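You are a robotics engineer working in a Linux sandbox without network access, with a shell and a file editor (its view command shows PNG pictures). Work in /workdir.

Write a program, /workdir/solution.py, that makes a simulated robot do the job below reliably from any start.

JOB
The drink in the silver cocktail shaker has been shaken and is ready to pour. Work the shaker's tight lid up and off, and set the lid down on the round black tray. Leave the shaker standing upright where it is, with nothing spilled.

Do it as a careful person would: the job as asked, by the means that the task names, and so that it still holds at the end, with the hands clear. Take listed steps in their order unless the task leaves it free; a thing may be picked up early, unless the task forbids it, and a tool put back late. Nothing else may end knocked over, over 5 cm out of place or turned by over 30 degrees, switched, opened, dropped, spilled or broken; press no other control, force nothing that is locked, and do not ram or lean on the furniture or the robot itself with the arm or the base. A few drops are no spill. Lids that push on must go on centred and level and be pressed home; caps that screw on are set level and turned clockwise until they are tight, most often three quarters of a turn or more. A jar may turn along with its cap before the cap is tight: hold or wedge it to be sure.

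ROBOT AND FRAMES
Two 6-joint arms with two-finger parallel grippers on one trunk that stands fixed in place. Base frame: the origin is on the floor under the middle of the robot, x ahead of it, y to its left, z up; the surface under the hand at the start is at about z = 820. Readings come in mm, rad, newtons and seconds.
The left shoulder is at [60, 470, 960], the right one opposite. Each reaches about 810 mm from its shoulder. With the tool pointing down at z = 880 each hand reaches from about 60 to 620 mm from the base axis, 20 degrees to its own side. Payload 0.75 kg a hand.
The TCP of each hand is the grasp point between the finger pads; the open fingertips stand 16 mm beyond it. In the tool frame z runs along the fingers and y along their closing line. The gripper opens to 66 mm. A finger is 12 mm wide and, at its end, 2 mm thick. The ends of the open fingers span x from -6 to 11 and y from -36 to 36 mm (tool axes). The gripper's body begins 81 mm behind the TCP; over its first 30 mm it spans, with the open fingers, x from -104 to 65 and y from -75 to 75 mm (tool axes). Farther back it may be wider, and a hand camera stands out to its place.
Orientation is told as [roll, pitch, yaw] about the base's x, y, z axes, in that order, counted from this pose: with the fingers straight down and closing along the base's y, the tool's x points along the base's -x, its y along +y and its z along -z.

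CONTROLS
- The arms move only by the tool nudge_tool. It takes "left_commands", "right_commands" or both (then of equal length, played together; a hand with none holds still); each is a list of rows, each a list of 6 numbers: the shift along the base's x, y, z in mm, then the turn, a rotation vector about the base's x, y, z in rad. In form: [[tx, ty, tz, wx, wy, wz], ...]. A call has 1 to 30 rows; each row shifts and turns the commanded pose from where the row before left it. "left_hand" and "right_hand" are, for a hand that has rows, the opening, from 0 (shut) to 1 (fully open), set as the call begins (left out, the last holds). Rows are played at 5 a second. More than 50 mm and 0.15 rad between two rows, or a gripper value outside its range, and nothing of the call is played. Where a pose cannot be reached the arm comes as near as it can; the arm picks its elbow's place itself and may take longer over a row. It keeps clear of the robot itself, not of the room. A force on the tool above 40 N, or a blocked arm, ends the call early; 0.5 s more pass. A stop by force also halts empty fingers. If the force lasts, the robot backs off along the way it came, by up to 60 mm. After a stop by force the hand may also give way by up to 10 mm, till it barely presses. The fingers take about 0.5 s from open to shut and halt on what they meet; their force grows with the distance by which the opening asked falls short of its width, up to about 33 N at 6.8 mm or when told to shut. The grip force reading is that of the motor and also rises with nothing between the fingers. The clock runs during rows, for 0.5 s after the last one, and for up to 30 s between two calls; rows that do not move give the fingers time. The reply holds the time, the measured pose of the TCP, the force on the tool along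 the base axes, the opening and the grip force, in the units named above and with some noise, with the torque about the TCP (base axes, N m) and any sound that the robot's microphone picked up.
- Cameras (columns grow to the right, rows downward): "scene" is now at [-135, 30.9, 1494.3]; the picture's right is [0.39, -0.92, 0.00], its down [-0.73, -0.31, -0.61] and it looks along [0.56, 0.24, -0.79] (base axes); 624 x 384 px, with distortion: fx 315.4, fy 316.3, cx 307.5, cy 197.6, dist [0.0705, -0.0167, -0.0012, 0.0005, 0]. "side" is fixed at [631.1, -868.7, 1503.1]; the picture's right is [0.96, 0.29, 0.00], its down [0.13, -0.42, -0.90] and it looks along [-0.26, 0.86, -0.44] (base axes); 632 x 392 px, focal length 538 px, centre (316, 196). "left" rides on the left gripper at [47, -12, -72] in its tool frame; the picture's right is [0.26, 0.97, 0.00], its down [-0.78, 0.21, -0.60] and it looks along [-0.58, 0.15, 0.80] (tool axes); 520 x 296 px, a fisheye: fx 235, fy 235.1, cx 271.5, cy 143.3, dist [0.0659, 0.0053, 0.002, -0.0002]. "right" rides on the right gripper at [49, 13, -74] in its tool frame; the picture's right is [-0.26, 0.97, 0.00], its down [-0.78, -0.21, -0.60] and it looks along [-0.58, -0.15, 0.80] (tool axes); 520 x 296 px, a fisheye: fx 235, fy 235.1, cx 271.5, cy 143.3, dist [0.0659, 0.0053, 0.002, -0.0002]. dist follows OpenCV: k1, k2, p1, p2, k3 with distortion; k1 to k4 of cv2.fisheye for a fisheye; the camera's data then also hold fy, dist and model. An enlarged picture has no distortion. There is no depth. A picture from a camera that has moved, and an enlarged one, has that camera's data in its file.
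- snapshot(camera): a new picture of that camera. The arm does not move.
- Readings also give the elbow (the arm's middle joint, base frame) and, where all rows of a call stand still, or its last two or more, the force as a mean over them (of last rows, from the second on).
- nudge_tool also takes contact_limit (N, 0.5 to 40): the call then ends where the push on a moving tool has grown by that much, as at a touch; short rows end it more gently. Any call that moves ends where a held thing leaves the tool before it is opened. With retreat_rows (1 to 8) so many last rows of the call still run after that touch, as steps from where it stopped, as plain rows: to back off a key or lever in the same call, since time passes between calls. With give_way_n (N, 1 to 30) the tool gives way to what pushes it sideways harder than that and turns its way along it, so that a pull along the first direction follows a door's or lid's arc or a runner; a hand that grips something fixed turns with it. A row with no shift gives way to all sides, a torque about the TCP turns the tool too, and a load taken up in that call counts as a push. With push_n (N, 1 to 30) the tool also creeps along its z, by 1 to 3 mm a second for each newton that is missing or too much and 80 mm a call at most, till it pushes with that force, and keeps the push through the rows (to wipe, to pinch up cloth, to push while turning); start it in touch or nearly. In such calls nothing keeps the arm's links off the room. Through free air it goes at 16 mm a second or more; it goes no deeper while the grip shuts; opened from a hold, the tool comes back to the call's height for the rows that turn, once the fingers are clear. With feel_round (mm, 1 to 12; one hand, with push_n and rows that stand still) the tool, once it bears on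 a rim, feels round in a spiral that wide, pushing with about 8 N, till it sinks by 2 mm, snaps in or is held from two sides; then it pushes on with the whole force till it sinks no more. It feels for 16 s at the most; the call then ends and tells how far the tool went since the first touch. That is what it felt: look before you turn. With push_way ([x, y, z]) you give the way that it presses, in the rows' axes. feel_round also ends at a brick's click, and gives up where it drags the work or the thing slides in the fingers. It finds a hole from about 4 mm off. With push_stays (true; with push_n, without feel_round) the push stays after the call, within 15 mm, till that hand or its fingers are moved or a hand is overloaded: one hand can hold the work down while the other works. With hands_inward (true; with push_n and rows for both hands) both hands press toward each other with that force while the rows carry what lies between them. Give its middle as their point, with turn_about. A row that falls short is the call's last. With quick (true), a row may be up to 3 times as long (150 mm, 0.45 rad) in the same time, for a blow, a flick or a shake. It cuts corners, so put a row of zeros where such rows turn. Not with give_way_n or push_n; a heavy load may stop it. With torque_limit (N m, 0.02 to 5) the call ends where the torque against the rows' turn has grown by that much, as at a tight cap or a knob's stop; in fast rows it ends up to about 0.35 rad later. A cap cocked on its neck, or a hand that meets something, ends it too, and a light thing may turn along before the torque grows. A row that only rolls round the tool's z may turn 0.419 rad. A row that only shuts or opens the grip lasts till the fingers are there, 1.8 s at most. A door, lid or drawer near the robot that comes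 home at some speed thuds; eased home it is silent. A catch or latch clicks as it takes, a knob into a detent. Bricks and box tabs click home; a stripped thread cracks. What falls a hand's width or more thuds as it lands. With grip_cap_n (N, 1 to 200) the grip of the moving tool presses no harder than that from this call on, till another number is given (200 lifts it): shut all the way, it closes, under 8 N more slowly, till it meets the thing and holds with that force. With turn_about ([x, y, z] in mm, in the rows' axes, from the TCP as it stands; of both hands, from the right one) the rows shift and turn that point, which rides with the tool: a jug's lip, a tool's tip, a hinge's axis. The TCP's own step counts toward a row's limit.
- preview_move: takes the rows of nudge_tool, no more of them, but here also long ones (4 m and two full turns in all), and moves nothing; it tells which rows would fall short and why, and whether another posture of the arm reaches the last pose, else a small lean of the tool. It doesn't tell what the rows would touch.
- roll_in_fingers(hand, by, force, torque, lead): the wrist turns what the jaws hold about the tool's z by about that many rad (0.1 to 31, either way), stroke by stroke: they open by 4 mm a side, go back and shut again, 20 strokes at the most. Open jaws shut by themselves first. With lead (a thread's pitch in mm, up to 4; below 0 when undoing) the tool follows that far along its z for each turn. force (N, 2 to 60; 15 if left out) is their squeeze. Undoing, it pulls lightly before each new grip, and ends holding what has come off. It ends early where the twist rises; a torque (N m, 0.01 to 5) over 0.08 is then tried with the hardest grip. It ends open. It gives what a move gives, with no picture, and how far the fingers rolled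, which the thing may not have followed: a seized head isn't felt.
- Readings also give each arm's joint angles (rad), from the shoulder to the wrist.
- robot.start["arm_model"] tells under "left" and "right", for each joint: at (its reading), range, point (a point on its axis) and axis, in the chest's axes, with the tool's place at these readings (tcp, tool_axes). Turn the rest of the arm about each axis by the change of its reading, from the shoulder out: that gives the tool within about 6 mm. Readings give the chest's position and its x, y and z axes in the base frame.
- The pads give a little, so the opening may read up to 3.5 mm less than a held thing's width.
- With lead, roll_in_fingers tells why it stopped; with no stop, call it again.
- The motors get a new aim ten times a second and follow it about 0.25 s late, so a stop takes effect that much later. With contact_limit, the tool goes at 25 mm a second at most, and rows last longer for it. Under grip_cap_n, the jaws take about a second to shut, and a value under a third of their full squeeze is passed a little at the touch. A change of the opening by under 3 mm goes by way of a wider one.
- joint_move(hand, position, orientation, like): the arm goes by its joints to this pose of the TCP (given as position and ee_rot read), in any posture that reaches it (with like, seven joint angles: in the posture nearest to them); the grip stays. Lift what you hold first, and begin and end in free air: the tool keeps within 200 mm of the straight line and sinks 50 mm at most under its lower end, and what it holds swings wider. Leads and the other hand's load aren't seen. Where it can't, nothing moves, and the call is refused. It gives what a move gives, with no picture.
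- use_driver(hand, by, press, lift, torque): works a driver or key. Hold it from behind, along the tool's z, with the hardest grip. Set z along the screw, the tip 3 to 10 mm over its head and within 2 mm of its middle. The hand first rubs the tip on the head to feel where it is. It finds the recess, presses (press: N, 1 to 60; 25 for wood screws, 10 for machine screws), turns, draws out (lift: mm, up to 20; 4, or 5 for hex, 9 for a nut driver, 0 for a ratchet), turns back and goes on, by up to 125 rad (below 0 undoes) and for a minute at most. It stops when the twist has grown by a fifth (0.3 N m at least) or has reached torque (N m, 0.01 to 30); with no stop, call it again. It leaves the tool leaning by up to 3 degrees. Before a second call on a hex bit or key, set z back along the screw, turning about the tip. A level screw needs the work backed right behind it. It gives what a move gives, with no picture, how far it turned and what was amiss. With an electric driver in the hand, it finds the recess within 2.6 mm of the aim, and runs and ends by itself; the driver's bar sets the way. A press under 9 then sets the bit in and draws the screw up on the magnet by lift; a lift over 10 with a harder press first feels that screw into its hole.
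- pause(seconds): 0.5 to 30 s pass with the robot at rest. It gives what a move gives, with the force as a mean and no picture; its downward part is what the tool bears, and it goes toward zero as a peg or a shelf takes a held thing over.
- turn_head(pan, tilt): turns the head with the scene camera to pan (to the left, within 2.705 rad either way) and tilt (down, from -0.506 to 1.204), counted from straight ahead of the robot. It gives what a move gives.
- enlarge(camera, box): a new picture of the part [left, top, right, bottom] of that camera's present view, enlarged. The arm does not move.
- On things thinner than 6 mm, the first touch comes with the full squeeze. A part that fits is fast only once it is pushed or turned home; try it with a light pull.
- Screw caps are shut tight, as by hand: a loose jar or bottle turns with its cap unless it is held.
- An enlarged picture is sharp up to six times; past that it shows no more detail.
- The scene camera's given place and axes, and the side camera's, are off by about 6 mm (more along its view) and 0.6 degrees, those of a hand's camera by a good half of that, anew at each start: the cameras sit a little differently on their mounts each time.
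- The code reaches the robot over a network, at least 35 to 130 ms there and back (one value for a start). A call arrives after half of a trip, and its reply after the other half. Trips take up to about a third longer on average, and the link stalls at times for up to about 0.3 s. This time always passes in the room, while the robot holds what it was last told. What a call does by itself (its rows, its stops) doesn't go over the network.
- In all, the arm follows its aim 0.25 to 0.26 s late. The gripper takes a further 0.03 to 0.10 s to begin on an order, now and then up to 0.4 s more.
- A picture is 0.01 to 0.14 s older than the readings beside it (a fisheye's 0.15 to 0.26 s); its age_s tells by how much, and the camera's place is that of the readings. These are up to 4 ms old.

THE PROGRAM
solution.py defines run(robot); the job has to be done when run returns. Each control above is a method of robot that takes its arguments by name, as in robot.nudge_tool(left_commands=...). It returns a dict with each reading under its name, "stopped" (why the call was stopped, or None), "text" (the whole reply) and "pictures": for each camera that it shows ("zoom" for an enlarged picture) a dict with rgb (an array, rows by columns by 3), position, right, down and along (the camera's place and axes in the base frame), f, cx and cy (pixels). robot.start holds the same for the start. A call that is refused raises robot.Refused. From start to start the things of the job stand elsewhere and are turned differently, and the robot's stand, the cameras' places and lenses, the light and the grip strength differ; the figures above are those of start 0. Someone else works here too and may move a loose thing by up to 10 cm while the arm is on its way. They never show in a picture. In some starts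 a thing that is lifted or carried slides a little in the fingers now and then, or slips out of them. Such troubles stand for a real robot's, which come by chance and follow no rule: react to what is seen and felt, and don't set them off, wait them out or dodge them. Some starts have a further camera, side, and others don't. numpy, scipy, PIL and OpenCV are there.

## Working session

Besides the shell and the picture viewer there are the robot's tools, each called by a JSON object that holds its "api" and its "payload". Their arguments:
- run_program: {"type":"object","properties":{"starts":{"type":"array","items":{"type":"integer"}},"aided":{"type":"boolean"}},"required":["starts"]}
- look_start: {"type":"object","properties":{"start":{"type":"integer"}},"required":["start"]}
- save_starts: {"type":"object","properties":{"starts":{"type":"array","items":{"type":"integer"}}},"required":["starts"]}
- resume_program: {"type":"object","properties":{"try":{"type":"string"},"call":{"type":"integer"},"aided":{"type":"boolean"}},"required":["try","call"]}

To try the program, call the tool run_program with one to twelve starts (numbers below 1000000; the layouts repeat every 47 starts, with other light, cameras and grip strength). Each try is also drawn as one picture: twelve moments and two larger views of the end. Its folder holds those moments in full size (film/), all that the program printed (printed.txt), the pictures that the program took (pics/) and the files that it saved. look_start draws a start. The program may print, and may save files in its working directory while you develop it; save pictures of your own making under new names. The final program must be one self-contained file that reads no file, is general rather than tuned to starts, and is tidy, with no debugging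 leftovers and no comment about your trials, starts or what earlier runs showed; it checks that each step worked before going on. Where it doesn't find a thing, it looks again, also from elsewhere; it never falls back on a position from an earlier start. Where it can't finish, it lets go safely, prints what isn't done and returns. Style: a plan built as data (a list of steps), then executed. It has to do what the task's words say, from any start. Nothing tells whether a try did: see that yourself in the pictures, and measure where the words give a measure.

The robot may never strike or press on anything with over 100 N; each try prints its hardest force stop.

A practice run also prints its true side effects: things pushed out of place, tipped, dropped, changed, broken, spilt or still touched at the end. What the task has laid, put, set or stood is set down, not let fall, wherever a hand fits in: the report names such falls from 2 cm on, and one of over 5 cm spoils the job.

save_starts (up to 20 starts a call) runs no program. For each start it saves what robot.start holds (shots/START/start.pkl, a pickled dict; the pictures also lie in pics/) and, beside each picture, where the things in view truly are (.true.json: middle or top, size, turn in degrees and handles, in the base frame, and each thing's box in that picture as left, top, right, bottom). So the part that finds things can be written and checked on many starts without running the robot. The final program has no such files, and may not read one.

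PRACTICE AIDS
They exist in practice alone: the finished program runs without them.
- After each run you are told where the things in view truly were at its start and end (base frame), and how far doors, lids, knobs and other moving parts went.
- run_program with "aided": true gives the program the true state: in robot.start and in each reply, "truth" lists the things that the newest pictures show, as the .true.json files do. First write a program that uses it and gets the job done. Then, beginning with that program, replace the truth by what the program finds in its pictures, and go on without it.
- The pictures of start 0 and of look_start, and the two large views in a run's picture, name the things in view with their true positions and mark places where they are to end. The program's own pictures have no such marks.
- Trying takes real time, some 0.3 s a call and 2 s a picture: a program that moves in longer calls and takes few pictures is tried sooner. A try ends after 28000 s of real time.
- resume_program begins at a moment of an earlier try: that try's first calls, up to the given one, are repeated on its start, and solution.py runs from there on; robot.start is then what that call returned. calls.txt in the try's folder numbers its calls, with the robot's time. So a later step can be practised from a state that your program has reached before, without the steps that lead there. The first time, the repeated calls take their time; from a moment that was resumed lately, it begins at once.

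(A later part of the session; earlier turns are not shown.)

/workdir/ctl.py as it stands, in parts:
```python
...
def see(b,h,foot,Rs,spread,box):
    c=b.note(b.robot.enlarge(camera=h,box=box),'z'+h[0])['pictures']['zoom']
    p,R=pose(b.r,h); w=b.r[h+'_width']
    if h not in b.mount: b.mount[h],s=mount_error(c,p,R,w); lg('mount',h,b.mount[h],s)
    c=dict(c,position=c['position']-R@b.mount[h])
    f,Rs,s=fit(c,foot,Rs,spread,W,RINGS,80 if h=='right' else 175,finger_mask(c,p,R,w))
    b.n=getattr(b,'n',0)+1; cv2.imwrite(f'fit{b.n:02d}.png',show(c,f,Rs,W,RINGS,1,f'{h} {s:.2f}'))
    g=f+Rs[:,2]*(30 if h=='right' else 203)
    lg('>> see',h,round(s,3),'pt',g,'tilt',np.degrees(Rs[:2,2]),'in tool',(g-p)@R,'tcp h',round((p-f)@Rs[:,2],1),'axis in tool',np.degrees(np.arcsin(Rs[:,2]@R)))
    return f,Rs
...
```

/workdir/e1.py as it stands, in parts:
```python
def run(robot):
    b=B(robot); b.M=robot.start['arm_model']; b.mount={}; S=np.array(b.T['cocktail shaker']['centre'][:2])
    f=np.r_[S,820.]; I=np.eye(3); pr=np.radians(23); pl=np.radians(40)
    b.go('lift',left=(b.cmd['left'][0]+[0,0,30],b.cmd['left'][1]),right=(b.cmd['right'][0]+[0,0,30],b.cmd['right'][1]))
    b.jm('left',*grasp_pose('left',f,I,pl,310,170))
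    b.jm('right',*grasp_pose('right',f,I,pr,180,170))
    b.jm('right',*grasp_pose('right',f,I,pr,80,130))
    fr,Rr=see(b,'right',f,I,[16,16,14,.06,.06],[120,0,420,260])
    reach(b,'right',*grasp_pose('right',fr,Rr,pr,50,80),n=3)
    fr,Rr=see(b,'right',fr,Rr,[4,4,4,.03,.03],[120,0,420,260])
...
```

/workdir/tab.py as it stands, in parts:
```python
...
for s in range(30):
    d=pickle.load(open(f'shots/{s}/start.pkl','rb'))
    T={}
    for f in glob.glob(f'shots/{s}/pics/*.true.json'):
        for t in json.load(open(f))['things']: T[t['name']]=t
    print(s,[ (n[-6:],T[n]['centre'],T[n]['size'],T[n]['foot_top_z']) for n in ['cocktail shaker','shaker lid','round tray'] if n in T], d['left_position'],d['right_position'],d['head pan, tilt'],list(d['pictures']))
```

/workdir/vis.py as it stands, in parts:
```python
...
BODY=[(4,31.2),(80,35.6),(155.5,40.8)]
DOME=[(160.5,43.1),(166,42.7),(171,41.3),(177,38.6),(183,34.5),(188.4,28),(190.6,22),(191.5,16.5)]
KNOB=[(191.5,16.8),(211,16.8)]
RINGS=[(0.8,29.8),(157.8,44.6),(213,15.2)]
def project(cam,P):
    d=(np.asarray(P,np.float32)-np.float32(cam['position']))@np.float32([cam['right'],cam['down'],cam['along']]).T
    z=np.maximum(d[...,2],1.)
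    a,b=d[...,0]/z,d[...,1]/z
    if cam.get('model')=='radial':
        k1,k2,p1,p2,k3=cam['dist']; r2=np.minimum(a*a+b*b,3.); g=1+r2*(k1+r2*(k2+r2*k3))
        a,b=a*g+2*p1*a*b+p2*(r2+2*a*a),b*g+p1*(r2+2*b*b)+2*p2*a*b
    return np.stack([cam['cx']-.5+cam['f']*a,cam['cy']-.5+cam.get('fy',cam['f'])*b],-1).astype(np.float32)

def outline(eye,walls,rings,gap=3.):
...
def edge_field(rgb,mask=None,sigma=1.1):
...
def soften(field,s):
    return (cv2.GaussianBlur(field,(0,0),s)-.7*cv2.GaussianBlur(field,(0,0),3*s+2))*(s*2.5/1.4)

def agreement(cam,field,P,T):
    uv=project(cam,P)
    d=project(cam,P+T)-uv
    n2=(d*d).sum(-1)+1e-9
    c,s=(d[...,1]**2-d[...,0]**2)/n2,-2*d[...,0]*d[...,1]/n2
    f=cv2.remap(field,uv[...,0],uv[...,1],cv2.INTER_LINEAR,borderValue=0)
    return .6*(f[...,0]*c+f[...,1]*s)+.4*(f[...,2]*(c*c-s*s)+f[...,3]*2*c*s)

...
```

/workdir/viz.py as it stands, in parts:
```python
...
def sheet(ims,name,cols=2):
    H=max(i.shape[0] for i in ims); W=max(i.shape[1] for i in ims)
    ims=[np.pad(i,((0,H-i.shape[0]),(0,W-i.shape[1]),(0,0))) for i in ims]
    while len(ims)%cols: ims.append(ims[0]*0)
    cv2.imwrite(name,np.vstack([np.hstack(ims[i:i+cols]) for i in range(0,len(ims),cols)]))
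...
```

View /workdir/pics/s.png

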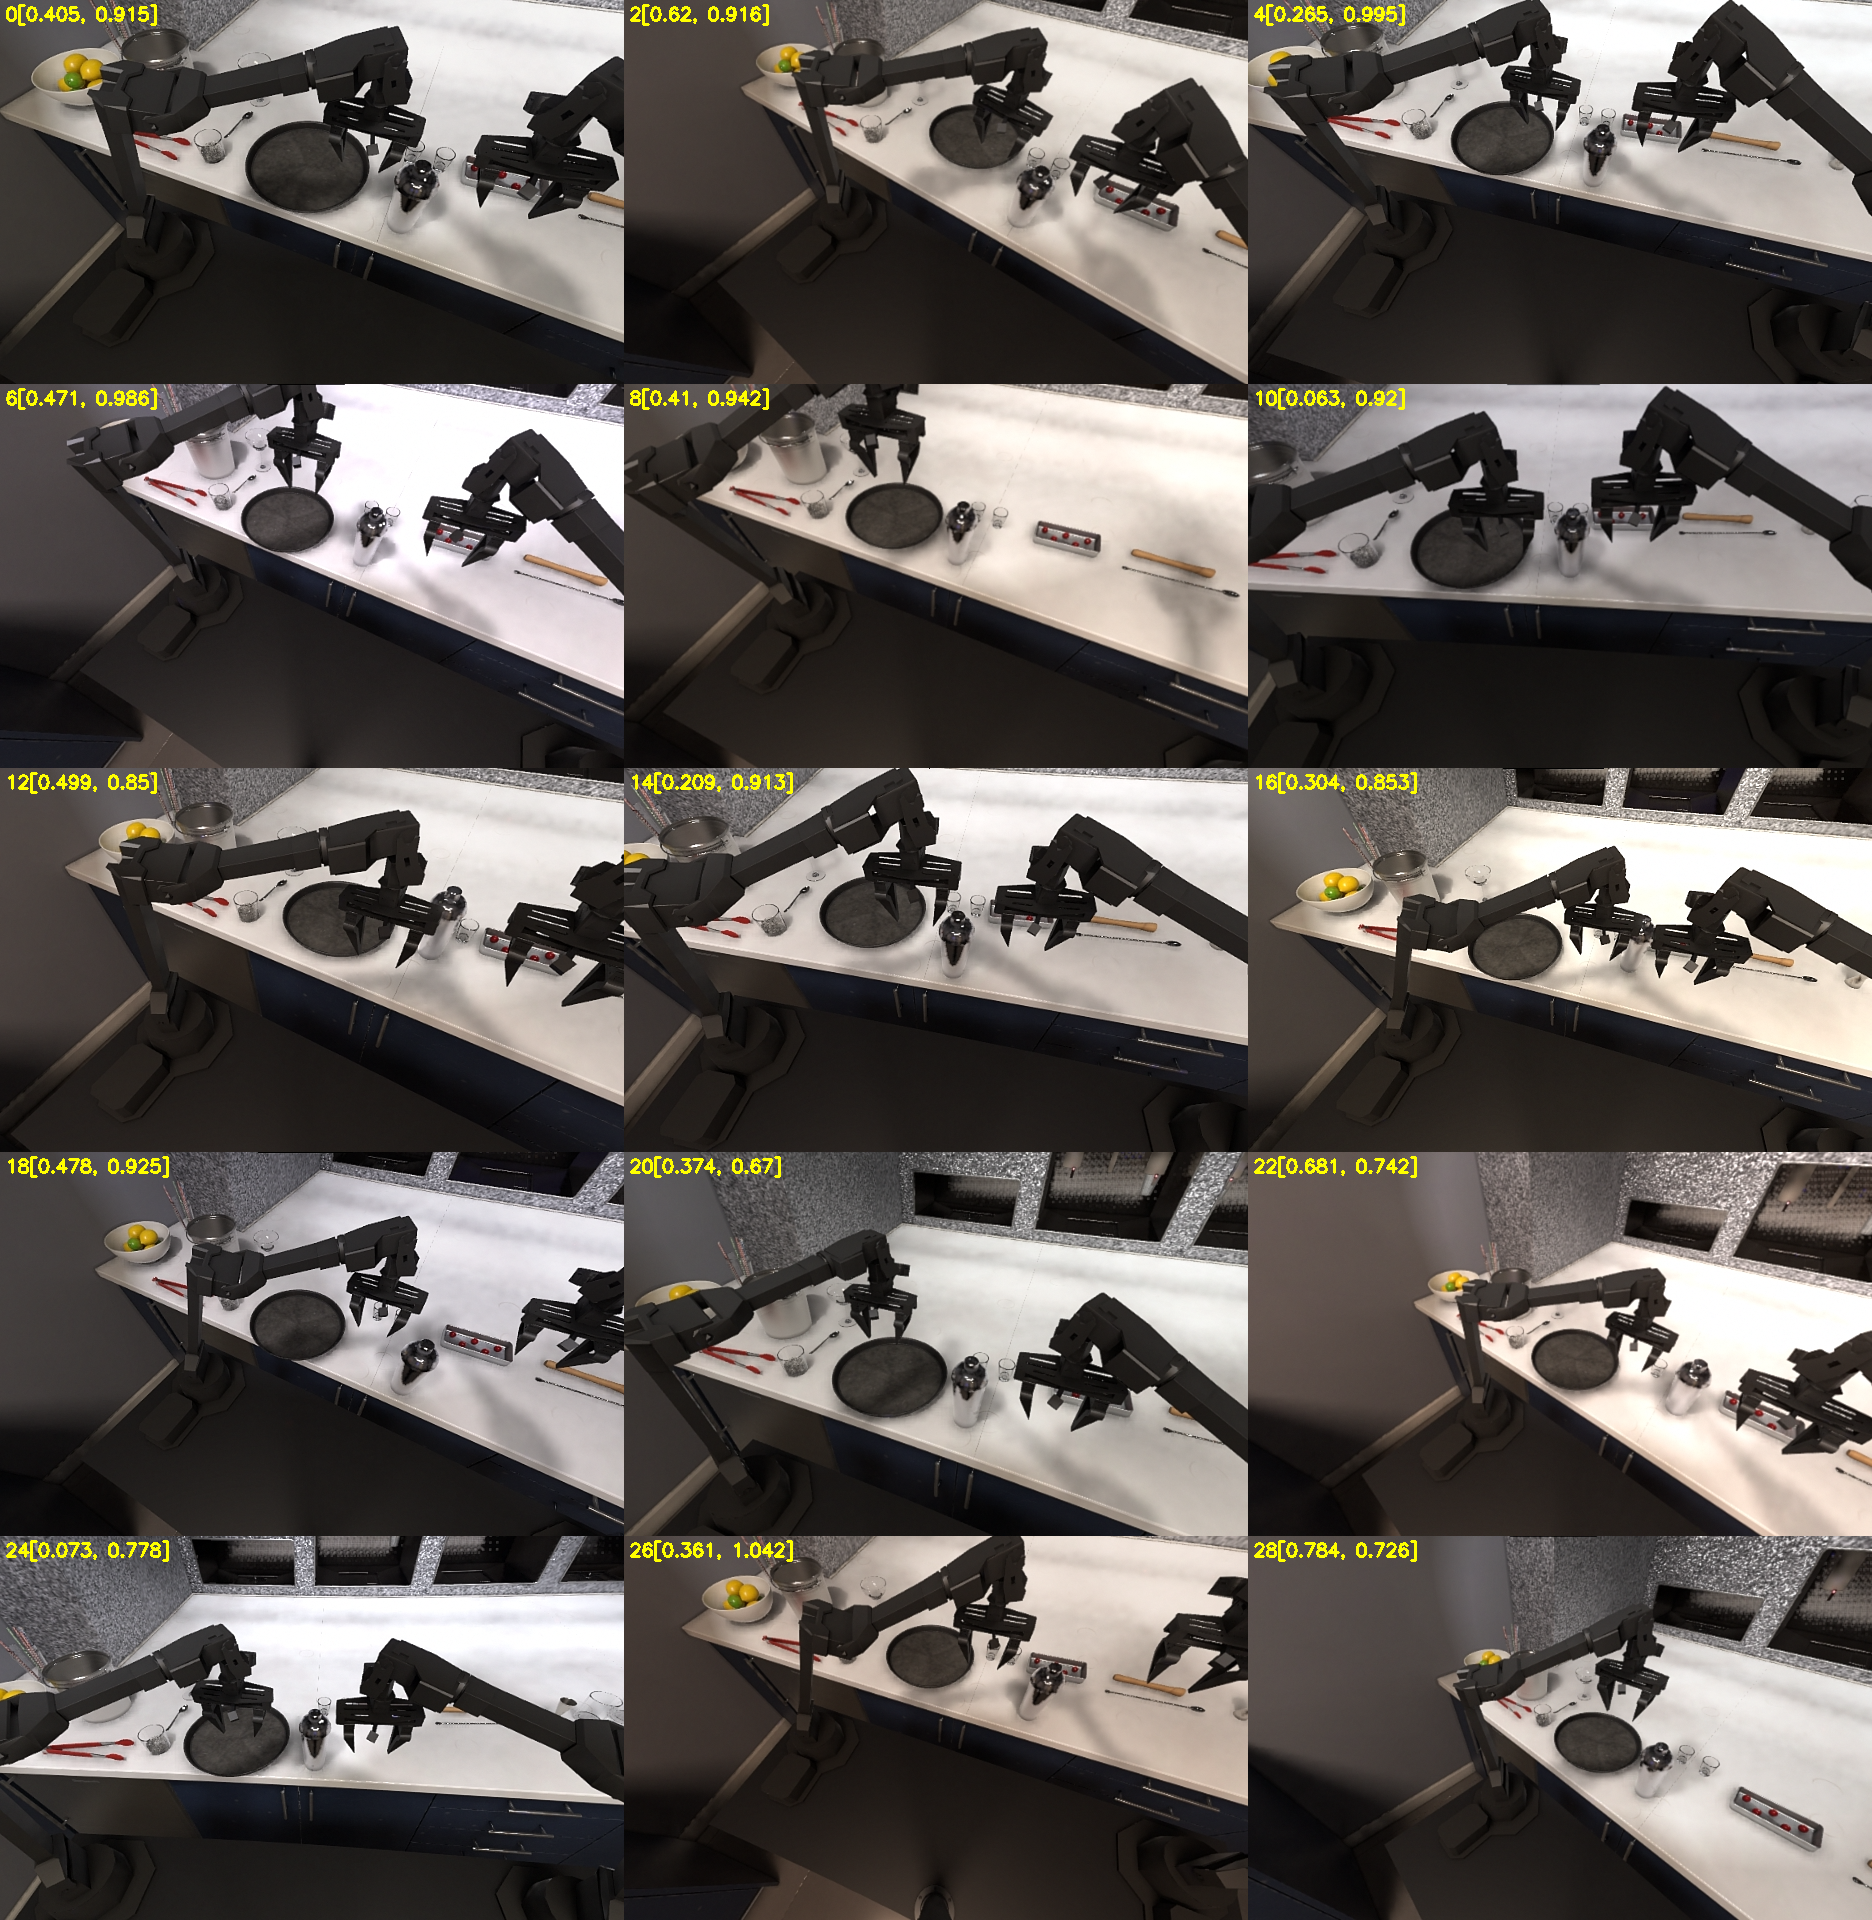

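```bash
cd /workdir && cat > t4.py <<'EOF'
import pickle,json,glob,time,sys
from vis import *
np.set_printoptions(precision=2,suppress=True,linewidth=170)
def search(cam,walls,rings,z=820,area=((200,800),(-450,750)),step=5,blur=1.3,gap=6):
    soft=soften(edge_field(cam['rgb'],sigma=.8),blur)
    tile=np.stack(np.meshgrid(*[np.arange(-50,50,step)]*2,[0]),-1).reshape(-1,3)
    feet,sc=[],[]
    for x in np.arange(area[0][0]+50,area[0][1],100):
        for y in np.arange(area[1][0]+50,area[1][1],100):
            c=np.array([x,y,z]); P,T=outline(cam['position']-c,walls,rings,gap)
            feet.append(c+tile); sc.append(agreement(cam,soft,P+feet[-1][:,None],T[None]).mean(1))
    feet,sc=np.vstack(feet),np.concatenate(sc); out=[]
    for i in range(4):
        k=sc.argmax(); out.append((feet[k],sc[k])); sc[np.linalg.norm(feet-feet[k],axis=1)<45]=-1
    return out
for s in range(30):
    T={}
    for f in glob.glob(f'shots/{s}/pics/*.true.json'):
        j=json.load(open(f)); j=j if isinstance(j,list) else j.get('things',j)
        for t in j: T[t['name']]=np.array(t.get('centre',[0,0,0]))
    c=pickle.load(open(f'shots/{s}/start.pkl','rb'))['pictures']['scene']; c['position']=np.array(c['position'])
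    t=time.time()
    a=search(c,[BODY,DOME,KNOB],RINGS)
    b=search(c,[[(2,165),(22,175)]],[(24,175)],gap=10)
    print(s,[(int(np.linalg.norm((f-T['cocktail shaker'])[:2])),round(float(v),2)) for f,v in a],(b[0][0]-T['round tray'])[:2],[round(float(v),2) for f,v in b],round(time.time()-t,1))
EOF
python t4.py
```

```text
0 [(7, 0.25), (442, 0.12), (135, 0.12), (63, 0.11)] [-2. -5.] [0.46, 0.14, 0.12, 0.11] 2.5
1 [(5, 0.23), (274, 0.14), (289, 0.12), (410, 0.11)] [ 0. -6.] [0.43, 0.16, 0.14, 0.13] 2.3
2 [(5, 0.18), (603, 0.12), (63, 0.1), (197, 0.1)] [3. 9.] [0.35, 0.12, 0.1, 0.1] 2.4
3 [(8, 0.28), (609, 0.11), (120, 0.11), (323, 0.1)] [-17. -30.] [0.17, 0.11, 0.11, 0.11] 2.2
4 [(8, 0.17), (202, 0.12), (342, 0.11), (606, 0.1)] [-9. -3.] [0.35, 0.15, 0.13, 0.12] 2.1
5 [(7, 0.2), (185, 0.12), (259, 0.12), (666, 0.12)] [-10.   6.] [0.4, 0.14, 0.12, 0.11] 2.4
6 [(7, 0.27), (593, 0.15), (346, 0.12), (146, 0.1)] [-5.  3.] [0.46, 0.14, 0.12, 0.12] 2.3
7 [(1, 0.22), (775, 0.13), (265, 0.11), (464, 0.11)] [-5. -3.] [0.4, 0.12, 0.11, 0.1] 2.8
8 [(1, 0.22), (539, 0.12), (494, 0.11), (427, 0.11)] [-4.  2.] [0.45, 0.2, 0.11, 0.11] 2.8
9 [(2, 0.2), (232, 0.13), (48, 0.11), (839, 0.1)] [3. 2.] [0.18, 0.17, 0.11, 0.11] 2.7
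10 [(1, 0.19), (239, 0.12), (454, 0.12), (214, 0.11)] [0. 5.] [0.28, 0.15, 0.12, 0.12] 2.4
11 [(9, 0.21), (399, 0.11), (121, 0.11), (279, 0.11)] [3. 8.] [0.42, 0.16, 0.13, 0.12] 2.1
12 [(17, 0.21), (245, 0.12), (178, 0.11), (319, 0.11)] [ 7. -6.] [0.35, 0.13, 0.13, 0.11] 2.3
13 [(13, 0.22), (878, 0.1), (322, 0.1), (86, 0.09)] [-13.  -3.] [0.15, 0.12, 0.11, 0.1] 2.2
14 [(8, 0.24), (314, 0.12), (232, 0.12), (484, 0.11)] [-13.   1.] [0.41, 0.13, 0.12, 0.11] 2.2
15 [(5, 0.2), (761, 0.15), (155, 0.11), (528, 0.11)] [4. 3.] [0.43, 0.14, 0.13, 0.12] 1.9
16 [(243, 0.13), (90, 0.12), (166, 0.11), (802, 0.11)] [-2.  7.] [0.36, 0.13, 0.13, 0.11] 2.1
17 [(8, 0.28), (630, 0.12), (668, 0.11), (385, 0.11)] [ 6. -4.] [0.35, 0.12, 0.12, 0.1] 2.2
18 [(16, 0.19), (718, 0.12), (713, 0.11), (426, 0.11)] [-16.  -4.] [0.38, 0.16, 0.13, 0.13] 2.4
19 [(18, 0.17), (564, 0.13), (704, 0.12), (128, 0.12)] [  5. -21.] [0.41, 0.14, 0.12, 0.12] 2.3
20 [(14, 0.26), (579, 0.16), (557, 0.11), (179, 0.1)] [ 7. 26.] [0.37, 0.13, 0.13, 0.12] 1.9
21 [(10, 0.18), (238, 0.12), (393, 0.11), (50, 0.11)] [-11.   2.] [0.4, 0.14, 0.14, 0.13] 1.9
22 [(7, 0.28), (176, 0.11), (647, 0.11), (186, 0.1)] [-10.   0.] [0.38, 0.23, 0.11, 0.11] 1.8
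23 [(11, 0.24), (261, 0.13), (135, 0.11), (56, 0.1)] [5. 8.] [0.32, 0.13, 0.12, 0.12] 1.9
24 [(4, 0.24), (374, 0.12), (127, 0.1), (600, 0.1)] [-10.  -5.] [0.36, 0.11, 0.11, 0.11] 2.2
25 [(10, 0.25), (325, 0.12), (614, 0.11), (251, 0.11)] [13. -4.] [0.37, 0.12, 0.12, 0.12] 2.1
26 [(4, 0.24), (826, 0.12), (364, 0.11), (276, 0.11)] [ -7. -12.] [0.36, 0.13, 0.12, 0.12] 2.3
27 [(21, 0.25), (173, 0.11), (679, 0.11), (108, 0.11)] [-21.   2.] [0.35, 0.13, 0.13, 0.12] 2.1
28 [(14, 0.17), (552, 0.11), (271, 0.11), (465, 0.11)] [-14.   7.] [0.44, 0.15, 0.15, 0.13] 2.2
29 [(1, 0.27), (714, 0.11), (249, 0.11), (483, 0.1)] [-10.  -6.] [0.25, 0.13, 0.12, 0.1] 2.0
```

```bash
cd /workdir && python -c "
import cv2
from viz import sheet
sheet([cv2.resize(cv2.imread(f'runs/009_start4/fit0{i}.png'),None,fx=1.25,fy=1.25) for i in (1,2,3,4,7,8)],'pics/f.png',3)"
```

```text
(no output)
```

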